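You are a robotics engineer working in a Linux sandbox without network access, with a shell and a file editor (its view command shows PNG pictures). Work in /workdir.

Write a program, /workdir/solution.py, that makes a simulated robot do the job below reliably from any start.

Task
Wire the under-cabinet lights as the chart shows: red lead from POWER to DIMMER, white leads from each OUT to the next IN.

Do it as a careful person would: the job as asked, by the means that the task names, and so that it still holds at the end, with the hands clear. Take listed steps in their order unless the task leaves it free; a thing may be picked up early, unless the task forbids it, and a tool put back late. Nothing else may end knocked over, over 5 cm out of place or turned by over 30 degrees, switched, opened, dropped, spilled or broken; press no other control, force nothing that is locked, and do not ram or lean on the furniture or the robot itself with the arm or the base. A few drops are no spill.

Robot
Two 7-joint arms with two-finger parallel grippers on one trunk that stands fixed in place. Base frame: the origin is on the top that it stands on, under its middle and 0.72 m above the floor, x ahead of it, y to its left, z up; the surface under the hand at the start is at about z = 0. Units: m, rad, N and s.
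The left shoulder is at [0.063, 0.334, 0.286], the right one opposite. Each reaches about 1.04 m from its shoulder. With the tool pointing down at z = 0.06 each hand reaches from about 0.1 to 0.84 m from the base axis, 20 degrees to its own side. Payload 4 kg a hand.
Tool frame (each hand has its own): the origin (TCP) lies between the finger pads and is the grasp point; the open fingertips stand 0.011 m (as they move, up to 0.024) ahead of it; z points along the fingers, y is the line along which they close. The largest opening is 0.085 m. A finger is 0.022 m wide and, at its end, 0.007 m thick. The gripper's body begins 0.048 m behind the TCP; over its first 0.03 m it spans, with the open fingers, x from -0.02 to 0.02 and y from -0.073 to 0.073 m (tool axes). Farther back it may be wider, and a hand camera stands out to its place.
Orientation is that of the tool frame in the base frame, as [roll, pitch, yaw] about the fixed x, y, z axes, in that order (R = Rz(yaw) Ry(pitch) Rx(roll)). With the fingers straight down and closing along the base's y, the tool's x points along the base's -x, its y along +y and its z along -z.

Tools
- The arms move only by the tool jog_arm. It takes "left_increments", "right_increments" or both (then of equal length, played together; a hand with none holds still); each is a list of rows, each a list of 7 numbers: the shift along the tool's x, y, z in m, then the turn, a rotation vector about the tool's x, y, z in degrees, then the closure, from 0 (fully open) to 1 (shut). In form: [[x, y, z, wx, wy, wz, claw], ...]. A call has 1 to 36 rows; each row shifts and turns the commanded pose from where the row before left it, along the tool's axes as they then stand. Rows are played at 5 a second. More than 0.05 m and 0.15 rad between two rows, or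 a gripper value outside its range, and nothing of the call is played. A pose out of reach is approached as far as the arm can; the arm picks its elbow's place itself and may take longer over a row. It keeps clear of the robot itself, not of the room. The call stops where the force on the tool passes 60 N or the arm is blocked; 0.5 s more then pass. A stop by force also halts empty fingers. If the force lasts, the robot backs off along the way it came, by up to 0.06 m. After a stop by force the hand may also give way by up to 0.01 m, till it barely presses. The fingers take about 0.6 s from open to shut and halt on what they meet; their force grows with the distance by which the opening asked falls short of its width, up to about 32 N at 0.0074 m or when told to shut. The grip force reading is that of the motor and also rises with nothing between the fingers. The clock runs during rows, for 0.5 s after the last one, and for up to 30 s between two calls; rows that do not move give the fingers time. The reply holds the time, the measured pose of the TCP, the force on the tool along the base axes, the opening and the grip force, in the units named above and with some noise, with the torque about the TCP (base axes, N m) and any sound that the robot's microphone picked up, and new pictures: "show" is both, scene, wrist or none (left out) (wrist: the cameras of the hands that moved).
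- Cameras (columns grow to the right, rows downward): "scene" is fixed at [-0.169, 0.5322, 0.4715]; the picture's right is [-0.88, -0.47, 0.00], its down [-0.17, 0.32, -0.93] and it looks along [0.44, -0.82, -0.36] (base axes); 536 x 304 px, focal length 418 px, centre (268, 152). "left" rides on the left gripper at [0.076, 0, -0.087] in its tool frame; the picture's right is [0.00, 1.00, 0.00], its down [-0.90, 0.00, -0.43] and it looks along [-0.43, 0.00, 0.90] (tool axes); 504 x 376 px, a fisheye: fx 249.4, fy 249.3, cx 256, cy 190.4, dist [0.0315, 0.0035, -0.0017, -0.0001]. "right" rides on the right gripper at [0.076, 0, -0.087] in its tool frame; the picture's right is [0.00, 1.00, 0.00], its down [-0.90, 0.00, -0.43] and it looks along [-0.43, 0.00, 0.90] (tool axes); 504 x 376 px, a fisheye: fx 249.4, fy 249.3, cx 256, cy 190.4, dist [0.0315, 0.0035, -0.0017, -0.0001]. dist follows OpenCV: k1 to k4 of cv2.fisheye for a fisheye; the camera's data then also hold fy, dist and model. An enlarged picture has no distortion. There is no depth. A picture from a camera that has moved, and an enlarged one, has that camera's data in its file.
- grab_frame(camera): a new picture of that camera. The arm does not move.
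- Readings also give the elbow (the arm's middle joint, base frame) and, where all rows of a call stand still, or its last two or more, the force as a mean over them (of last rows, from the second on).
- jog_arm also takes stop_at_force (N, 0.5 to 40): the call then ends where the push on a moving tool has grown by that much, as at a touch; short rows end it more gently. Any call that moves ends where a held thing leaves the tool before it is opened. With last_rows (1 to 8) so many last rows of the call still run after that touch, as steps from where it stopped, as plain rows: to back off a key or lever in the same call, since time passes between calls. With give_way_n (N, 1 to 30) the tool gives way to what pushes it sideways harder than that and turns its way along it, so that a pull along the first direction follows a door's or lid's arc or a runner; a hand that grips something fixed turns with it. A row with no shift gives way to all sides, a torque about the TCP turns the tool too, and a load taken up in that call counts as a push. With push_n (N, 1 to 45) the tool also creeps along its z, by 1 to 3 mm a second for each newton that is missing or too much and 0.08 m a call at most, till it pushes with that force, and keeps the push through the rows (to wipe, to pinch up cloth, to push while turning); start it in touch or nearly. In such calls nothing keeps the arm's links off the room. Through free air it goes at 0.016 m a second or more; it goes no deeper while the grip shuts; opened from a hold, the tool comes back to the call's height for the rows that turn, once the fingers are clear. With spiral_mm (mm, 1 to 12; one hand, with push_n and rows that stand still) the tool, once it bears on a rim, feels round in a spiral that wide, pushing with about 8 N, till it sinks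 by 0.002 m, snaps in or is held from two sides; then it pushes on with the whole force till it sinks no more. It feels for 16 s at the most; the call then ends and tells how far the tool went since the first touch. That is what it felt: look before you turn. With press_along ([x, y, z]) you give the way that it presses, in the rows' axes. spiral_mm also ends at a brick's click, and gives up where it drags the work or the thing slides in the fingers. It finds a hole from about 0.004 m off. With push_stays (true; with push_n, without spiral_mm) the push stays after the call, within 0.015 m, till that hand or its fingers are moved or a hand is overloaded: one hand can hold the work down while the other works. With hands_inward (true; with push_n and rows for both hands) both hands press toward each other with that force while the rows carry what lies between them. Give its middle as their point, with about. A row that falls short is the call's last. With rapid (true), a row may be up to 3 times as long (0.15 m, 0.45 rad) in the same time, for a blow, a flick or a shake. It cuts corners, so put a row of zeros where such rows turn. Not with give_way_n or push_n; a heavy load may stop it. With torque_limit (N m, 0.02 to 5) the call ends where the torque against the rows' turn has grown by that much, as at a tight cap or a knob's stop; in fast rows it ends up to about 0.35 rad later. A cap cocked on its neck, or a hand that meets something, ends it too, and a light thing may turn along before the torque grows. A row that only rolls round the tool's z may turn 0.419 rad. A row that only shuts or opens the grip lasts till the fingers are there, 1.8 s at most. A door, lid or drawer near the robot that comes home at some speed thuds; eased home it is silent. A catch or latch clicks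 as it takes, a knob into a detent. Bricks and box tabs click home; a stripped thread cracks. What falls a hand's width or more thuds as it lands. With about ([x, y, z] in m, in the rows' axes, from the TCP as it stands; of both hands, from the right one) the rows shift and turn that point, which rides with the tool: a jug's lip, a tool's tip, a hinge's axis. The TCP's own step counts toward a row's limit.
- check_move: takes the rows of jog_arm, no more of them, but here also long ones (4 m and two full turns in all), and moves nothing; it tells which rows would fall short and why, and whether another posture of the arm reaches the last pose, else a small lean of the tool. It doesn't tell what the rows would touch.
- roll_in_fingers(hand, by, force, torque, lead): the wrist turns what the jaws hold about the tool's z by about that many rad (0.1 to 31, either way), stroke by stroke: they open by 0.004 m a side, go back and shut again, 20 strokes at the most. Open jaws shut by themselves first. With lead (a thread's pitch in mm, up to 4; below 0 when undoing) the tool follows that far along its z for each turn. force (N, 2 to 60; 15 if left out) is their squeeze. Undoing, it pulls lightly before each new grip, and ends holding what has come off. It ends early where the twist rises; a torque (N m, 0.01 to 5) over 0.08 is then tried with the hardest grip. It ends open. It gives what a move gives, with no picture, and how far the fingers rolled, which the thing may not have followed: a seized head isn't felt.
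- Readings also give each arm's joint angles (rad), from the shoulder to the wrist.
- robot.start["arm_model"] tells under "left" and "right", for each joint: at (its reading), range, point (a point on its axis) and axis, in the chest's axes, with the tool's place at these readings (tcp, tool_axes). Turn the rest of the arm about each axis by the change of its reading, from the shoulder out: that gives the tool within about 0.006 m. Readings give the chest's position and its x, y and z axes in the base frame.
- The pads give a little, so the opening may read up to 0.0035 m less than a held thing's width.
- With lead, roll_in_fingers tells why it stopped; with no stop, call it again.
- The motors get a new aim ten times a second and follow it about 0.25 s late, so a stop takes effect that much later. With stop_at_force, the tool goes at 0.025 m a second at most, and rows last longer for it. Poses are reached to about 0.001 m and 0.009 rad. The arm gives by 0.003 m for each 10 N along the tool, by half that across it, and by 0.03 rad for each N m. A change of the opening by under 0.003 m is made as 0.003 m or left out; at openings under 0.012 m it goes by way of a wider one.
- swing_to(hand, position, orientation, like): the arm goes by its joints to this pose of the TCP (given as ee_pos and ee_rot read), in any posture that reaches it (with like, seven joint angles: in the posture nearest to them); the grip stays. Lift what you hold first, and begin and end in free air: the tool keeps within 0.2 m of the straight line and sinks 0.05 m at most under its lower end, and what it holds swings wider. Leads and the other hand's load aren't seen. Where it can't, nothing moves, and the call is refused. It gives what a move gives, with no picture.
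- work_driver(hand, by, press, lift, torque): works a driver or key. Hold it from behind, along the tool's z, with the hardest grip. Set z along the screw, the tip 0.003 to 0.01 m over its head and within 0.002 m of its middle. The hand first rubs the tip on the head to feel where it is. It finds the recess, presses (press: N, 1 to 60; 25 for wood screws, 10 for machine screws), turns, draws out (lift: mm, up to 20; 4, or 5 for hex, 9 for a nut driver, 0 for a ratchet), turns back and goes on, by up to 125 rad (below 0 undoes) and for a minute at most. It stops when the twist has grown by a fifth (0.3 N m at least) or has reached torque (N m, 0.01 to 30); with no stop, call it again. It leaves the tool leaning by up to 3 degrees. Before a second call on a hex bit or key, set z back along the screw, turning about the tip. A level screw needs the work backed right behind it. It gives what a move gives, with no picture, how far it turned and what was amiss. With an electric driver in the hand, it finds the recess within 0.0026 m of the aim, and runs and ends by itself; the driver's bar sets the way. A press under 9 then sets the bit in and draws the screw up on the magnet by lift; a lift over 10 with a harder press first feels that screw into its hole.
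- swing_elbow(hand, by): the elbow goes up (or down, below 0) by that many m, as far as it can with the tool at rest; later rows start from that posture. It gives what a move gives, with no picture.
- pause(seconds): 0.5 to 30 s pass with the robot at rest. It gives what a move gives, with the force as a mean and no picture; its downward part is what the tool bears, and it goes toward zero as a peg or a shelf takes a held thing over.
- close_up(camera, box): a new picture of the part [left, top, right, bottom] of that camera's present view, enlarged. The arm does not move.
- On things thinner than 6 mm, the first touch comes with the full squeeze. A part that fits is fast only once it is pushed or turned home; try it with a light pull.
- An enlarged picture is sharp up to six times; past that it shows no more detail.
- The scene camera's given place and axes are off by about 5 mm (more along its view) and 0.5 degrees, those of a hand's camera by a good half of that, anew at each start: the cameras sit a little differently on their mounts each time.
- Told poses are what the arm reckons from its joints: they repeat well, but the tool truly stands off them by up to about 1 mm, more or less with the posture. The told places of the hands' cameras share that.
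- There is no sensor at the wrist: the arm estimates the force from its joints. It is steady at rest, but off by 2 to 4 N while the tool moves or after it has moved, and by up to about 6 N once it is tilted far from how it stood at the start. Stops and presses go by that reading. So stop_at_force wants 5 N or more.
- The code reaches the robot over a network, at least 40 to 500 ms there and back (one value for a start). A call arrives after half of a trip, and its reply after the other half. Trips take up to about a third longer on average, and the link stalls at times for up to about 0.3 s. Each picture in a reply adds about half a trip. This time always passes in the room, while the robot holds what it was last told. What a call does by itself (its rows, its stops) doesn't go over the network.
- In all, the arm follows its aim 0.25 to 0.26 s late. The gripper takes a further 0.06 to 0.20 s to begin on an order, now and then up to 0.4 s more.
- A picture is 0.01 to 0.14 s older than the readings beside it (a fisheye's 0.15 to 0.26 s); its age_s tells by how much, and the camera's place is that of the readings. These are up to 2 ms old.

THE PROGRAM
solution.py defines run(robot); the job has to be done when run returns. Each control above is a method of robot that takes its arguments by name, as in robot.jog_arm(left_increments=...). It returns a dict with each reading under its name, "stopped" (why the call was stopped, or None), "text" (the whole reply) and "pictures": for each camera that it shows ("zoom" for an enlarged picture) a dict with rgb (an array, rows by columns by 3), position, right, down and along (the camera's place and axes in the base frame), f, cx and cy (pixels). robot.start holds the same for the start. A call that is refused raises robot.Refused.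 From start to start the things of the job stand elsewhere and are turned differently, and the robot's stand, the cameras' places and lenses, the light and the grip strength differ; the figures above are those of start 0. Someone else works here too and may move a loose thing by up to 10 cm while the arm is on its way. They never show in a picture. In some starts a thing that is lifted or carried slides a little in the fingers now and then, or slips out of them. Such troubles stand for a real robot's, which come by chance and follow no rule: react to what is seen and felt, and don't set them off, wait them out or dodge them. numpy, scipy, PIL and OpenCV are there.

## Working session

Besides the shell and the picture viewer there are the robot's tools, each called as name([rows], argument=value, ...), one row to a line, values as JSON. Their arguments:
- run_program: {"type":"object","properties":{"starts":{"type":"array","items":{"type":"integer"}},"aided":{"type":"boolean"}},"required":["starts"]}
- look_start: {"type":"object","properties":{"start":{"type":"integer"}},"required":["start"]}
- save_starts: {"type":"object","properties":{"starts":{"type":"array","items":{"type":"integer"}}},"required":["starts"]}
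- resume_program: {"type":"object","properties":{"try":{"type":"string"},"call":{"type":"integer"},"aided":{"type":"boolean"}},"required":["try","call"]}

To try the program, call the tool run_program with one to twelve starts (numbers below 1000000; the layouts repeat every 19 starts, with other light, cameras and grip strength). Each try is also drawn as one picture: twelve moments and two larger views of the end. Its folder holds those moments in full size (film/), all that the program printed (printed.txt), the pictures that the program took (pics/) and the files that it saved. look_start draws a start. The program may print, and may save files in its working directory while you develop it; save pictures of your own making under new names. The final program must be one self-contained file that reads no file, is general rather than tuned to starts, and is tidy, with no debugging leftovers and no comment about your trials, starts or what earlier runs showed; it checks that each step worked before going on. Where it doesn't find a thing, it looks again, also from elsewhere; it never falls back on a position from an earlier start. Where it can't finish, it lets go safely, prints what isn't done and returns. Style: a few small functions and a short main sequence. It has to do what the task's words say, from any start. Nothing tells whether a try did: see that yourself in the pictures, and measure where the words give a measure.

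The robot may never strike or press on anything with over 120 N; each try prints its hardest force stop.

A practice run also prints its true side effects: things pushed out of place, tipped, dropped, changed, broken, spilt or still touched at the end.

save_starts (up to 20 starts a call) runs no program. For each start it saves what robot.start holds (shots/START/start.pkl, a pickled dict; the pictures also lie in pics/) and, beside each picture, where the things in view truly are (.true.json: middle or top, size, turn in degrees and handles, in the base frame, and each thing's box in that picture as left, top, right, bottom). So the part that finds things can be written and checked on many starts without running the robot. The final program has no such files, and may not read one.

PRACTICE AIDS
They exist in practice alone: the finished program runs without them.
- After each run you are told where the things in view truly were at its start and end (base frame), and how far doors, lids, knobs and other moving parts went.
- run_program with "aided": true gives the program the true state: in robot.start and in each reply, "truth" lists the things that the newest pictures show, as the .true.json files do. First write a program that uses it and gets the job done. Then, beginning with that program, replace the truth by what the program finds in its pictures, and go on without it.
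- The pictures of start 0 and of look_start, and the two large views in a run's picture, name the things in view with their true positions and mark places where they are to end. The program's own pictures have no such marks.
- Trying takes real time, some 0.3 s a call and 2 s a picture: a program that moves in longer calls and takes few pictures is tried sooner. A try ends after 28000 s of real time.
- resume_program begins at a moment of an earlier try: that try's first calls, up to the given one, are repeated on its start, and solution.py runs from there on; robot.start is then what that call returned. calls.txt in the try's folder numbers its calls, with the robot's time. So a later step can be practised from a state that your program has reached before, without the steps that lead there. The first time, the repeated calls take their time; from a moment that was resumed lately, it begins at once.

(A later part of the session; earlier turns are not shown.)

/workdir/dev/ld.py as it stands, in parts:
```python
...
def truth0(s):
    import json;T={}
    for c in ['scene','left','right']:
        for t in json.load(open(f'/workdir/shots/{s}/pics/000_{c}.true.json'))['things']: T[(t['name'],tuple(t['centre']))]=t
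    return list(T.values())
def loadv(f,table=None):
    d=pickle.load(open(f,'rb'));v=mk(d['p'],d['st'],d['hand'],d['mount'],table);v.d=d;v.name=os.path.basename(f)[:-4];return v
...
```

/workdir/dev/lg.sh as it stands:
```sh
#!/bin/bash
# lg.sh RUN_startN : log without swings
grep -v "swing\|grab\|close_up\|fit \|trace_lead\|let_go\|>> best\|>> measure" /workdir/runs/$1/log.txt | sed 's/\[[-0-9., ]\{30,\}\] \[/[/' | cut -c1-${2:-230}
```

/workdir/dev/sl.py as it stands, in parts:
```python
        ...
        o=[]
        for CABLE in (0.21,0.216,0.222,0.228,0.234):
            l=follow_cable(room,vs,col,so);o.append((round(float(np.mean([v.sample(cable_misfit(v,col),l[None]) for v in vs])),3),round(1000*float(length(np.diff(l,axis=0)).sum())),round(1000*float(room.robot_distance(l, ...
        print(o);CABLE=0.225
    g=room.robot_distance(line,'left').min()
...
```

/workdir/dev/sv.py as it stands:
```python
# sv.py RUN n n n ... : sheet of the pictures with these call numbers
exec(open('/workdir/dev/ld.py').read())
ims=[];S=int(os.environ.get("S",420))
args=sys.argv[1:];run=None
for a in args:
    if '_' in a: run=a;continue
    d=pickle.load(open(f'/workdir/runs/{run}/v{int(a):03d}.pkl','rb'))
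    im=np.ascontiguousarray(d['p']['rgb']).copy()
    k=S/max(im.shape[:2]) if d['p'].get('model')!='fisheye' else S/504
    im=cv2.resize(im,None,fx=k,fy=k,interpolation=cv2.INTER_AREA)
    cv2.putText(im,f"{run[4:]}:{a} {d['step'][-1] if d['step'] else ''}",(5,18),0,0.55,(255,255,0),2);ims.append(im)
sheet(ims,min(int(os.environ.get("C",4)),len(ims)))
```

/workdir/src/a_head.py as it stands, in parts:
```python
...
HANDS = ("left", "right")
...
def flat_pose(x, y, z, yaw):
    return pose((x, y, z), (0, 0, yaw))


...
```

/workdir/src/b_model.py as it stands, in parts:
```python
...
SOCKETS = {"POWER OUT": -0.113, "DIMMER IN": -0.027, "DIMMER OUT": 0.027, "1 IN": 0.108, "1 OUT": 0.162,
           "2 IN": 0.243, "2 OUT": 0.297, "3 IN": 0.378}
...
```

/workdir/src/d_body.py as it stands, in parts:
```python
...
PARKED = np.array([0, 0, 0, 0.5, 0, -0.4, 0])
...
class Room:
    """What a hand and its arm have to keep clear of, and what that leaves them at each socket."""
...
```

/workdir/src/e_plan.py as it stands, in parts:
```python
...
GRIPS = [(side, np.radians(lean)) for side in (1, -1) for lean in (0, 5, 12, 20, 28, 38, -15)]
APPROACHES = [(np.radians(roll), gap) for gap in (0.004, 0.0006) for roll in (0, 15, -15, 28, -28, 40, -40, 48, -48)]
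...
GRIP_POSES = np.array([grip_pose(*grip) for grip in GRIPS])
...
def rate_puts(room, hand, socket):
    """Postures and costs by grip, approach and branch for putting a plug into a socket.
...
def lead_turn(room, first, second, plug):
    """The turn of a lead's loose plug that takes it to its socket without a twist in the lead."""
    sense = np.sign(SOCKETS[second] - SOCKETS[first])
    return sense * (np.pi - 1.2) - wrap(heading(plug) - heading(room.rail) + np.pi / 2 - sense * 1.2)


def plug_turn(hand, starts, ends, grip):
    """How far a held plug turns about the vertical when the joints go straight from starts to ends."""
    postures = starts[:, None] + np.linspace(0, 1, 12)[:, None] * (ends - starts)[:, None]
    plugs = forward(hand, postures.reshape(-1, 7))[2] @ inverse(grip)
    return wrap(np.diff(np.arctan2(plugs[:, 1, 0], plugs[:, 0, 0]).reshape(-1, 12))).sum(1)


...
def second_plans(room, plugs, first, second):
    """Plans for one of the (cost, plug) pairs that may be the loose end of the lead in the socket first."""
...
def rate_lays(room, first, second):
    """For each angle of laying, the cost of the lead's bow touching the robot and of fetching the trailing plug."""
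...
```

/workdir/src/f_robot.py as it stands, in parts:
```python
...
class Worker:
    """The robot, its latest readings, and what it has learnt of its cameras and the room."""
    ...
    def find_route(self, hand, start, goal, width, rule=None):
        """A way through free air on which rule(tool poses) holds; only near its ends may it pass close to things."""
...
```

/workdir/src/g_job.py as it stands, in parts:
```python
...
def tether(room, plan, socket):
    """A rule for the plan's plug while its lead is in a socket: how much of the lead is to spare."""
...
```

```bash
cd /workdir && dev/lg.sh 033_start21 170 | sed -n '72,160p'; ls runs/033_start21 runs/033_start21/film | head -120 | tr '\n' ' '
```

```text
<< best_plan [9.3 right 2 IN side1 lean5 roll40 gap0.0006 plug(u0.2150 v0.1930 z0.0064 h172 p-0)] cpu 0.3
124 t250 jog r 2 {} [0.3511, -0.3038, 0.0952] [-0.3, 0.4, 0.5] 0.0319 
128 t254 jog r 3 {} [0.3955, -0.3058, 0.0952] [0.5, 0.9, 1.0] 0.0319 
131 t257 jog r 3 {} [0.3517, -0.3038, 0.0958] [0.6, 0.6, -0.3] 0.0319 
<< measure_plug (u0.2157 v0.1943 z0.0064 h174 p-0) cpu 0.2
>> take [9.3 right 2 IN side1 lean5 roll40 gap0.0006 plug(u0.2157 v0.1943 z0.0064 h174 p-0)]
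132 t259 jog r 4 {} [0.3518, -0.3089, 0.0409] [0.2, 1.2, 0.4] 0.0319 
133 t260 jog r 4 {'stop_at_force': 10} [0.3515, -0.3103, 0.026] [-0.8, 2.7, -0.4] 0.0319 
134 t262 jog r 2 {} [0.3513, -0.3103, 0.0259] [-0.8, 2.7, -0.3] 0.0127 
135 t264 jog r 4 {} [0.3524, -0.3361, 0.0864] [-0.4, 0.7, 0.1] 0.0127 
<< take [-0.0002  0.      0.0194 -3.1368  0.0025  0.1397] cpu 0.0
>> carry_lead [9.3 right 2 IN side1 lean5 roll40 gap0.0006 plug(u0.2157 v0.1943 z0.0064 h174 p-0)]
<< carry_lead None cpu 0.1
>> plug_in [9.3 right 2 IN side1 lean5 roll40 gap0.0006 plug(u0.2157 v0.1943 z0.0064 h174 p-0)]
143 t281 jog r 3 {} [0.1389, -0.3684, 0.0598] [4.1, -0.7, 1.4] 0.0127 
144 t284 jog r 4 {'stop_at_force': 10} [0.1388, -0.3682, 0.0416] [1.3, -0.4, 0.8] 0.0127 
145 t285 jog r 1 {} [0.1388, -0.368, 0.0398] [0.2, -1.5, -1.4] 0.0127 
   press from [-9.8 -0.5 -0.4 -4.1 -0.9  1. ]
   press 150 -3.5:8 -2.5:16 -1.9:25* -1.5:30* -1.8:2* end [-1.8 -0.7  1.9]
<< plug_in None cpu 0.0
151 t293 jog r 2 {} [0.1457, -0.3651, 0.041] [-4.1, 0.3, 2.1] 0.0216 
152 t296 jog r 4 {} [0.1572, -0.4103, 0.0927] [1.9, 0.4, 0.7] 0.0221 
>> look_for_tail white 2 IN 0
<< look_for_tail [[0.95 (u0.3900 v-0.2134 z0.0064 h-38 p-0)]] cpu 0.7
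<< best_plan [4.6 right 1 OUT side-1 lean38 roll0 gap0.004 plug(u0.3900 v-0.2134 z0.0064 h-38 p-0)] cpu 0.0
161 t325 jog r 2 {} [-0.0638, -0.5559, 0.0816] [-0.3, -0.1, 0.6] 0.0319 
165 t329 jog r 3 {} [-0.0264, -0.5811, 0.0817] [0.2, 0.9, 1.3] 0.0319 
168 t332 jog r 3 {} [-0.0635, -0.5553, 0.0822] [0.0, 0.7, 0.0] 0.0319 
<< measure_plug (u0.3917 v-0.2118 z0.0064 h-31 p-0) cpu 0.2
>> take [4.6 right 1 OUT side-1 lean38 roll0 gap0.004 plug(u0.3917 v-0.2118 z0.0064 h-31 p-0)]
169 t334 jog r 3 {} [-0.0433, -0.5303, 0.0383] [0.4, 0.3, 1.4] 0.0319 
170 t336 jog r 4 {'stop_at_force': 10} [-0.0397, -0.5222, 0.027] [0.7, -0.2, 1.1] 0.0319 
171 t337 jog r 2 {} [-0.0398, -0.5221, 0.027] [0.7, -0.2, 1.1] 0.0127 
172 t339 jog r 4 {} [-0.0276, -0.4989, 0.0869] [0.9, -0.6, 1.3] 0.0127 
<< take [ 0.0031  0.      0.0205  0.0015 -2.4816  0.0067] cpu 0.0
>> give_back [4.6 right 1 OUT side-1 lean38 roll0 gap0.004 plug(u0.3917 v-0.2118 z0.0064 h-31 p-0)]
174 t347 jog r 13 {'stop_at_force': 10} [-0.0384, -0.5216, 0.0301] [1.2, 0.2, 0.6] 0.0127 
<< give_back None cpu 0.0
175 t348 jog r 2 {} [-0.0384, -0.5215, 0.0303] [1.2, 0.1, 0.8] 0.0221 
176 t350 jog r 4 {} [-0.0585, -0.5603, 0.0856] [0.9, 0.1, 0.6] 0.0221 
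>> look_for_tail white 2 IN 1
<< look_for_tail [[0.97 (u0.3900 v-0.2144 z0.0064 h-38 p-0)]] cpu 0.8
<< best_plan [5.2 right 1 OUT side-1 lean38 roll0 gap0.004 plug(u0.3900 v-0.2144 z0.0064 h-38 p-0)] cpu 0.0
187 t382 jog r 2 {} [-0.065, -0.556, 0.0812] [-0.4, 0.9, 1.2] 0.0319 
191 t386 jog r 3 {} [-0.0274, -0.5809, 0.0816] [-0.1, 1.0, 0.9] 0.0319 
194 t389 jog r 3 {} [-0.065, -0.5556, 0.0812] [-0.6, -0.1, 0.5] 0.0319 
<< measure_plug (u0.3908 v-0.2121 z0.0064 h-32 p-0) cpu 0.2
>> take [5.2 right 1 OUT side-1 lean38 roll0 gap0.004 plug(u0.3908 v-0.2121 z0.0064 h-32 p-0)]
195 t390 jog r 3 {} [-0.0435, -0.5295, 0.0392] [1.5, 0.4, 0.4] 0.0319 
196 t392 jog r 4 {'stop_at_force': 10} [-0.0394, -0.5202, 0.0266] [0.4, 1.6, 0.7] 0.0319 
197 t394 jog r 2 {} [-0.0397, -0.5206, 0.0268] [0.3, 1.7, 0.8] 0.0127 
198 t395 jog r 4 {} [-0.0273, -0.4984, 0.0865] [1.1, -1.1, 0.5] 0.0127 
<< take [ 0.0023  0.      0.0203 -0.0053 -2.4786 -0.0036] cpu 0.0
>> give_back [5.2 right 1 OUT side-1 lean38 roll0 gap0.004 plug(u0.3908 v-0.2121 z0.0064 h-32 p-0)]
200 t403 jog r 13 {'stop_at_force': 10} [-0.0393, -0.521, 0.0293] [1.1, 0.0, 0.8] 0.0127 
<< give_back None cpu 0.0
201 t405 jog r 2 {} [-0.0394, -0.5208, 0.0292] [1.2, 0.2, 0.9] 0.0221 
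202 t406 jog r 4 {} [-0.0591, -0.5598, 0.0851] [0.7, -0.5, 1.0] 0.0221 
>> check_seats white
   seat 1.6
<< check_seats None cpu 0.3
>> lay_anew white 2 IN
214 t438 jog r 5 {} [0.1403, -0.4834, 0.2112] [1.6, 0.3, 0.1] 0.0221 
217 t441 jog r 4 {} [0.1378, -0.4163, 0.2417] [1.2, 0.3, 1.2] 0.0221 
   line 219 ['2 IN'] gap 8.5 at 4 [[246, -54, 25], [265, -76, 16], [279, -100, 5], [287, -128, 5], [301, -154, 8], [322, -175, 7], [349, -186, 5], [374, -202, 8]]
>> drag
222 t452 jog r 2 {} [-0.0263, -0.5084, 0.0835] [1.3, 0.8, 1.4] 0.0221 
223 t453 jog r 2 {} [-0.0227, -0.4962, 0.0509] [-0.8, -0.5, -0.2] 0.0221 
224 t455 jog r 5 {'stop_at_force': 10} [-0.0201, -0.4881, 0.0271] [-0.3, -1.7, 0.7] 0.0221 
225 t457 jog r 2 {} [-0.0202, -0.4883, 0.0272] [-0.3, -1.7, 0.6] 0.0019 
226 t463 jog r 15 {'stop_at_force': 8} [0.0648, -0.5279, 0.0435] [-0.1, 0.1, 0.0] 0.0019 
227 t465 jog r 2 {} [0.0645, -0.5274, 0.0434] [-0.2, 0.1, 0.3] 0.0221 
228 t468 jog r 7 {'stop_at_force': 8} [0.052, -0.541, 0.0904] [-0.5, -0.3, 0.5] 0.0221 
<< drag None cpu 2.5
<< lay_anew None cpu 3.8
>> look_for_tail white 2 IN 2
<< look_for_tail [[0.94 (u0.4450 v-0.1414 z0.0064 h-15 p-0)]] cpu 0.6
<< best_plan [4.5 right 1 OUT side-1 lean28 roll-15 gap0.004 plug(u0.4450 v-0.1414 z0.0064 h-15 p-0)] cpu 0.0
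235 t496 jog r 2 {} [0.0306, -0.601, 0.0887] [0.8, 0.6, 0.1] 0.0319 
239 t500 jog r 3 {} [0.0749, -0.6092, 0.0889] [0.1, 0.6, -0.4] 0.0319 
242 t503 jog r 3 {} [0.0299, -0.601, 0.0888] [-0.1, -1.4, 0.6] 0.0319 
<< measure_plug (u0.4446 v-0.1387 z0.0064 h-10 p-0) cpu 0.2
>> take [4.5 right 1 OUT side-1 lean28 roll-15 gap0.004 plug(u0.4446 v-0.1387 z0.0064 h-10 p-0)]
243 t504 jog r 4 {} [0.0395, -0.576, 0.0411] [-0.2, 0.2, 0.7] 0.0319 
244 t506 jog r 4 {'stop_at_force': 10} [0.0389, -0.5677, 0.0275] [-0.3, -1.0, -0.3] 0.0319 
245 t508 jog r 2 {} [0.0389, -0.5676, 0.0277] [-0.2, -0.9, 0.3] 0.0132 
246 t509 jog r 4 {} [0.0417, -0.543, 0.0875] [0.3, 0.5, -0.5] 0.0132 
<< take [ 0.0015  0.      0.0212  0.0065 -2.6546  0.0023] cpu 0.0
>> give_back [4.5 right 1 OUT side-1 lean28 roll-15 gap0.004 plug(u0.4446 v-0.1387 z0.0064 h-10 p-0)]
runs/033_start21: calls.txt film film.png line117.pkl line219.pkl line286.pkl line351.pkl line486.pkl line584.pkl line637.pkl line653.pkl log.txt pics printed.txt solution.py v004.pkl v006.pkl v009.pkl v012.pkl v024.pkl v027.pkl v030.pkl v033.pkl v036.pkl v041.pkl v042.pkl v045.pkl v073.pkl v078.pkl v079.pkl v082.pkl v106.pkl v107.pkl v108.pkl v111.pkl v114.pkl v117.pkl v121.pkl v126.pkl v127.pkl v130.pkl v156.pkl v163.pkl v164.pkl v167.pkl v182.pkl v189.pkl v190.pkl v193.pkl v208.pkl v209.pkl v213.pkl v216.pkl v219.pkl v231.pkl v237.pkl v238.pkl v241.pkl v254.pkl v259.pkl v260.pkl v263.pkl v275.pkl v276.pkl v280.pkl v283.pkl v286.pkl v297.pkl v302.pkl v303.pkl v306.pkl v314.pkl v315.pkl v318.pkl v332.pkl v337.pkl v338.pkl v345.pkl v348.pkl v351.pkl v355.pkl v360.pkl v361.pkl v364.pkl v372.pkl v373.pkl v376.pkl v391.pkl v396.pkl v397.pkl v400.pkl v426.pkl v433.pkl v436.pkl v439.pkl v445.pkl v446.pkl v449.pkl v475.pkl v476.pkl v477.pkl v480.pkl v483.pkl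 v486.pkl v491.pkl v501.pkl v502.pkl v505.pkl v533.pkl v538.pkl v539.pkl v542.pkl v553.pkl v558.pkl v559.pkl v562.pkl v573.pkl v574.pkl v578.pkl 
```

```bash
cd /workdir && cat dev/t27.py; cat dev/revive.py; cat > dev/t32.py <<'EOF'
exec(open('/workdir/dev/ld.py').read())
import time
v=loadv('/workdir/runs/033_start21/v156.pkl')
room=Room(v.d['rail'],{h:PARKED for h in HANDS});room.chart=v.d['chart'];room.working='right'
room.puts={(h,s):rate_puts(room,h,s) for h in HANDS for s in SOCKETS}
print({k:round(float(x[1].min()),1) for k,x in room.puts.items()})
for a,b in (('2 IN','1 OUT'),('1 OUT','2 IN')): print(a,rate_lays(room,a,b).round(1))
w=Worker.__new__(Worker);w.room=room;w.rng=np.random.default_rng(0)
for u,vv,h in ((0.3917,-0.2118,-31),(0.4446,-0.1387,-10)):
    plug=room.rail@flat_pose(u,vv,0.0065,np.radians(h))
    plans=sorted(second_plans(room,[(0,plug)],'2 IN','1 OUT'),key=lambda p:p.cost)
    for p in plans[:6]:
        t=time.time();r=w.find_route(p.hand,p.pick[-1],p.put,0.013,tether(room,p,'2 IN'))
        print(round(p.cost,1),p.hand,GRIPS[p.grip],APPROACHES[p.approach],p.pick[-1].round(2),p.put.round(2),None if r is None else len(r),round(time.time()-t,1),
              plug_turn(p.hand,p.pick[-1:],p.put[None],GRIP_POSES[p.grip]).round(1),round(lead_turn(room,'2 IN','1 OUT',plug),1))
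EOF
python dev/t32.py
```

```text
exec(open('/workdir/dev/ld.py').read())
import time
R=pickle.load(open('/workdir/dev/rails2.pkl','rb'))
for s in map(int,sys.argv[1:]):
    room=Room(R[s],{h:PARKED for h in HANDS});room.chart=R[s]@pose((0.1,0.3,0));t=time.time()
    puts={(h,so):rate_puts(room,h,so) for h in HANDS for so in SOCKETS};t1=time.time()
    lays = {a: rate_lays(room, puts, a, b) for _, *pair in WIRING for a, b in (pair, pair[::-1])}
    print('layout',s,round(t1-t,1),round(time.time()-t1,1),[l[1] for l in wiring_order(room,puts,lays)])
    for so in SOCKETS:
        out=[]
        for h in HANDS:
            P,c=puts[h,so];c=c+GRIP_COSTS[:,None,None];g,r,b=np.unravel_index(c.argmin(),c.shape)
            gap=room.clearance(h,P[g,r,b],HOLD,0.021).min()
            out.append(f"{h[0]} {c.min():.1f} s{GRIPS[g][0]} l{np.degrees(GRIPS[g][1]):.0f} r{np.degrees(APPROACHES[r][0]):.0f} so{APPROACHES[r][1]} g{gap*1000:.1f} n{np.isfinite(c).any(2).sum()}" if np.isfinite(c.min()) else h[0]+' -')
        if min(puts[h,so][1].min() for h in HANDS)>1.2 or lays[so].min()>3 or so[:3]=='POW' or so=='DIMMER IN': print('   ',so,' | '.join(out),'lay',round(lays[so].min(),1),round(np.degrees(LAYS[lays[so].argmin()])))
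def revive(robot, rail, h, opening=0.022, chart=None):
    w = Worker.__new__(Worker); w.robot=robot; w.state=robot.start; w.opening={k:0.085 for k in HANDS}; w.opening[h]=opening
    w.heard=""; w.mount={k:np.eye(4) for k in HANDS}; w.rng=np.random.default_rng(0); w.sightings=[]; w.stray=None; w.tried=[]
    w.room=Room(rail,{k:w.joints(k) for k in HANDS}); w.room.working=h; w.room.chart=chart
    w.lens={k:View(robot.grab_frame(camera=k)["pictures"][k], w.tool(k), w.width(k), np.eye(4)) for k in HANDS}
    _worker[:]=[w]
    return w
{('left', 'POWER OUT'): 0.3, ('left', 'DIMMER IN'): 0.3, ('left', 'DIMMER OUT'): 0.3, ('left', '1 IN'): 0.3, ('left', '1 OUT'): 0.4, ('left', '2 IN'): inf, ('left', '2 OUT'): 0.7, ('left', '3 IN'): 1.1, ('right', 'POWER OUT'): 0.3, ('right', 'DIMMER IN'): 0.4, ('right', 'DIMMER OUT'): 0.4, ('right', '1 IN'): 0.4, ('right', '1 OUT'): 0.4, ('right', '2 IN'): 2.8, ('right', '2 OUT'): 0.4, ('right', '3 IN'): 0.4}
2 IN [6.5 inf inf inf inf inf 6.5 6.4 6.2 6.2 6.4]
1 OUT [inf inf inf inf inf inf inf inf inf inf inf]
4.3 right (-1, np.float64(0.6632251157578453)) (np.float64(0.0), 0.004) [-1.38  0.93  1.01  2.08  2.61 -1.26  0.76] [ 1.01  0.83  1.12  2.35 -0.58  1.21 -2.4 ] None 3.1 [-4.2] -4.2
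4.5 right (-1, np.float64(0.4886921905584123)) (np.float64(-0.2617993877991494), 0.004) [-2.59  0.66 -0.77  2.21  0.41  0.99  2.61] [-0.26  0.77 -1.21  2.39 -2.61 -1.07 -1.41] None 3.1 [-4.2] -4.2
5.7 right (1, np.float64(0.6632251157578453)) (np.float64(0.0), 0.004) [-2.04  0.66 -0.    2.08  0.01  1.07  0.01] [ 0.25  0.52 -0.    2.35 -0.13  0.94 -0.06] 1 0.0 [2.1] -4.2
5.9 right (1, np.float64(0.4886921905584123)) (np.float64(-0.2617993877991494), 0.004) [-2.04  0.53 -0.    2.21  0.01  0.89  0.01] [ 0.56  0.43 -0.    2.39 -0.01  0.87 -0.53] 1 0.0 [2.1] -4.2
4.2 right (-1, np.float64(0.4886921905584123)) (np.float64(-0.2617993877991494), 0.004) [-2.37  0.85 -1.09  2.13  0.61  1.17  2.34] [-0.26  0.77 -1.21  2.39 -2.61 -1.07 -1.41] None 3.4 [-4.5] -4.5
4.2 right (-1, np.float64(0.6632251157578453)) (np.float64(0.0), 0.004) [-1.03  0.94  0.99  2.    2.61 -1.31  0.72] [ 1.01  0.83  1.12  2.35 -0.58  1.21 -2.4 ] None 3.4 [-4.5] -4.5
4.3 right (-1, np.float64(0.08726646259971647)) (np.float64(-0.6981317007977318), 0.004) [-2.43  0.48 -1.03  2.47  0.71  0.62  2.3 ] [ 0.67  0.68 -0.75  2.38 -2.6  -1.08 -1.88] None 3.2 [-4.5] -4.5
5.6 right (1, np.float64(0.6632251157578453)) (np.float64(0.0), 0.004) [-1.66  0.68 -0.    2.   -0.    1.12 -0.  ] [ 0.25  0.52 -0.    2.35 -0.13  0.94 -0.06] 1 0.0 [1.7] -4.5
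5.8 right (1, np.float64(0.4886921905584123)) (np.float64(-0.2617993877991494), 0.004) [-1.66  0.56 -0.    2.13 -0.    0.94 -0.  ] [ 0.56  0.43 -0.    2.39 -0.01  0.87 -0.53] 1 0.0 [1.7] -4.5
6.2 right (1, np.float64(0.08726646259971647)) (np.float64(-0.6981317007977318), 0.004) [-1.66  0.31 -0.    2.47 -0.    0.45 -0.  ] [ 1.21  0.56 -0.    2.38  0.25  0.9  -1.39] 3 0.1 [1.7] -4.5
```

```bash
cd /workdir && C=2 S=504 python dev/sv.py 033_start21 156 213
```

```text
(no output)
```

View /workdir/dev/s.png

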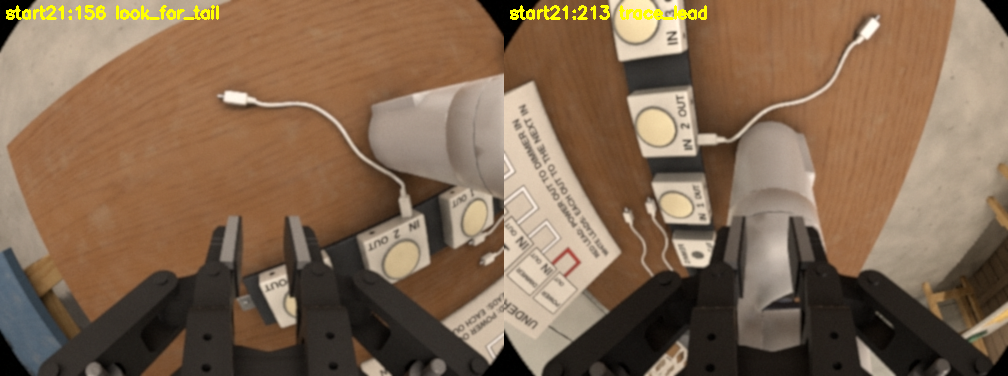

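```bash
cd /workdir && ls runs/033_start37/line*; grep "   line" runs/033_start37/log.txt | cut -c1-250 | head -5; f=$(ls runs/033_start37/line* | head -2 | sed 's/.*line//; s/.pkl//'); C=3 S=400 python dev/sl.py $(for n in $f; do echo 033_start37:$n; done)
```

```text
runs/033_start37/line147.pkl
runs/033_start37/line169.pkl
runs/033_start37/line193.pkl
runs/033_start37/line217.pkl
runs/033_start37/line240.pkl
runs/033_start37/line262.pkl
runs/033_start37/line284.pkl
runs/033_start37/line306.pkl
runs/033_start37/line401.pkl
runs/033_start37/line423.pkl
runs/033_start37/line515.pkl
runs/033_start37/line540.pkl
runs/033_start37/line626.pkl
runs/033_start37/line648.pkl
runs/033_start37/line672.pkl
runs/033_start37/line695.pkl
runs/033_start37/line723.pkl
runs/033_start37/line747.pkl
runs/033_start37/line771.pkl
runs/033_start37/line795.pkl
runs/033_start37/line818.pkl
runs/033_start37/line833.pkl
   line 147 ('POWER OUT', 'DIMMER IN') gap 3.4 at 14 [[-114, -55, 21], [-108, -84, 17], [-93, -95, 31], [-78, -84, 53], [-61, -71, 74], [-38, -68, 64], [-29, -63, 36], [-27, -37, 25]]
   line 169 ('POWER OUT', 'DIMMER IN') gap 0.5 at 13 [[-114, -54, 20], [-108, -81, 13], [-87, -96, 26], [-77, -84, 51], [-61, -70, 80], [-38, -71, 63], [-28, -64, 36], [-27, -37, 25]]
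   line 193 ('POWER OUT', 'DIMMER IN') gap 1.9 at 15 [[-115, -54, 20], [-107, -81, 12], [-90, -95, 24], [-75, -87, 48], [-56, -67, 84], [-39, -72, 62], [-30, -63, 35], [-27, -37, 25]]
   line 217 ('POWER OUT', 'DIMMER IN') gap 1.1 at 14 [[-115, -54, 19], [-110, -81, 8], [-94, -98, 14], [-79, -88, 38], [-67, -76, 64], [-41, -72, 60], [-29, -64, 34], [-27, -37, 25]]
   line 240 ('POWER OUT', 'DIMMER IN') gap 2.5 at 12 [[-114, -54, 19], [-110, -81, 8], [-91, -96, 17], [-78, -86, 42], [-64, -76, 66], [-39, -72, 59], [-30, -64, 32], [-27, -37, 25]]
```

View /workdir/dev/s.png

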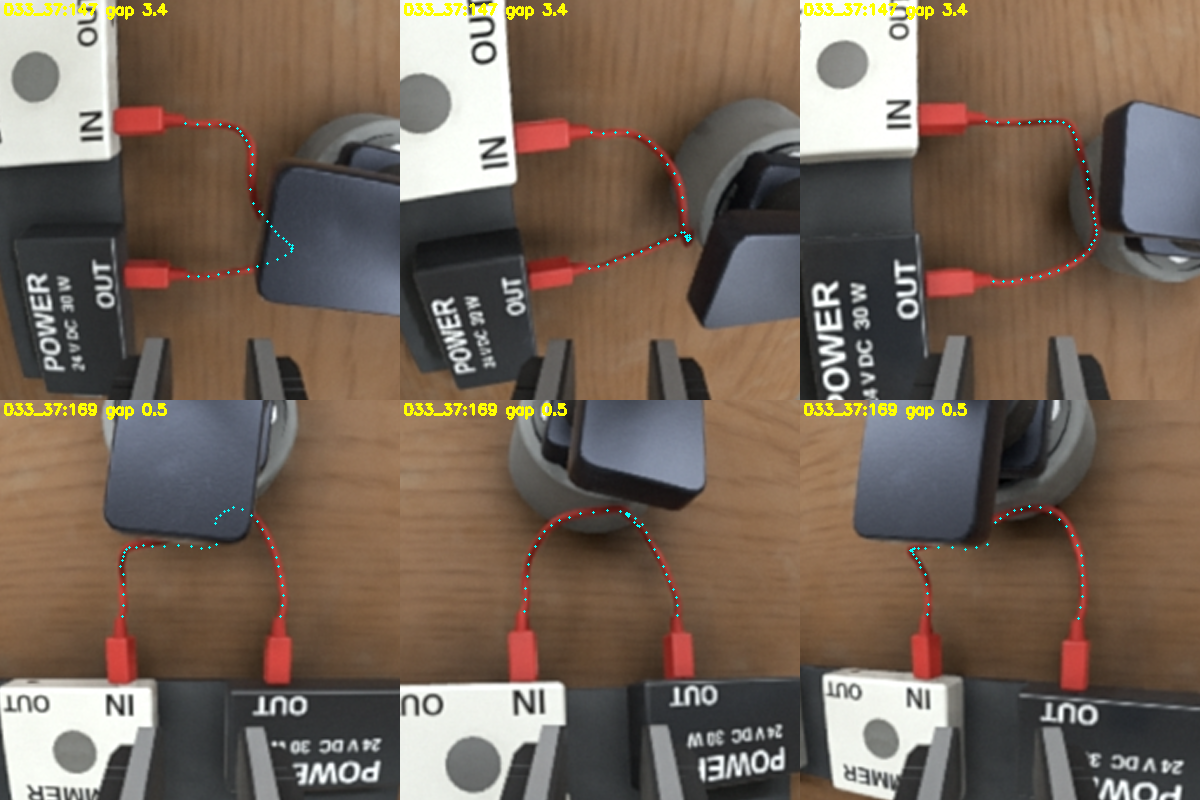

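```bash
cd /workdir && cat > dev/t33.py <<'EOF'
exec(open('/workdir/dev/ld.py').read())
for s in (0,1,2,4,11,18):
    print(s,[(t['name'][:5],np.round(t['size'],3).tolist()) for t in truth0(s) if 'lead' in t['name']])
print([t for t in truth0(18) if 'lead' in t['name']][:1])
EOF
python dev/t33.py | cut -c1-700; sed -i 's/for CABLE in (0.21,0.216,0.222,0.228,0.234)/for CABLE in (0.18,0.192,0.204,0.216,0.228,0.24)/; s/print(o);CABLE=0.225/print(o);CABLE=0.228/' dev/sl.py; LEN=1 python dev/sl.py 033_start37:147 033_start37:169 033_start37:401 033_start21:117 $(ls runs/033_start20/line* runs/033_start30/line* | sed 's/runs.//; s/.line/:/; s/.pkl//' | sed -n '1p;3p;9p;11p')
```

```text
[(0.289, 191, 7.6), (0.289, 198, 7.6), (0.28, 205, 1.9), (0.237, 215, 1.9), (0.22, 227, 3.4), (0.238, 239, 2.3)]
[(0.368, 182, -3.5), (0.326, 200, -0.7), (0.379, 211, -6.6), (0.283, 228, 0.5), (0.3, 239, 0.5), (0.41, 277, -10.6)]
[(0.068, 211, 11.4), (0.074, 214, 11.4), (0.083, 216, 11.4), (0.076, 217, 11.4), (0.058, 227, 10.8), (0.077, 238, 7.9)]
[(0.432, 194, 17.1), (0.442, 202, 17.1), (0.419, 212, 17.1), (0.407, 217, 17.1), (0.385, 229, 17.0), (0.392, 240, 15.6)]
[(0.313, 198, 5.0), (0.299, 206, 9.0), (0.253, 217, 5.0), (0.278, 219, 3.8), (0.249, 228, 2.0), (0.307, 237, -6.5)]
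[(0.175, 195, 0.0), (0.19, 196, 0.1), (0.165, 206, 0.9), (0.112, 217, 4.4), (0.086, 228, 6.5), (0.107, 239, 6.5)]
[(0.017, 213, 23.6), (0.018, 216, 23.6), (0.02, 219, 23.6), (0.023, 220, 24.4), (0.016, 227, 23.6), (0.033, 238, 21.6)]
[(0.182, 196, 56.7), (0.198, 197, 56.7), (0.199, 204, 51.1), (0.119, 219, 45.3), (0.121, 229, 45.3), (0.121, 239, 45.3)]Traceback (most recent call last):
  File "/workdir/dev/t33.py", line 3, in <module>
    print(s,[(t['name'][:5],np.round(t['size'],3).tolist()) for t in truth0(s) if 'lead' in t['name']])
                                     ~^^^^^^^^
KeyError: 'size'
```

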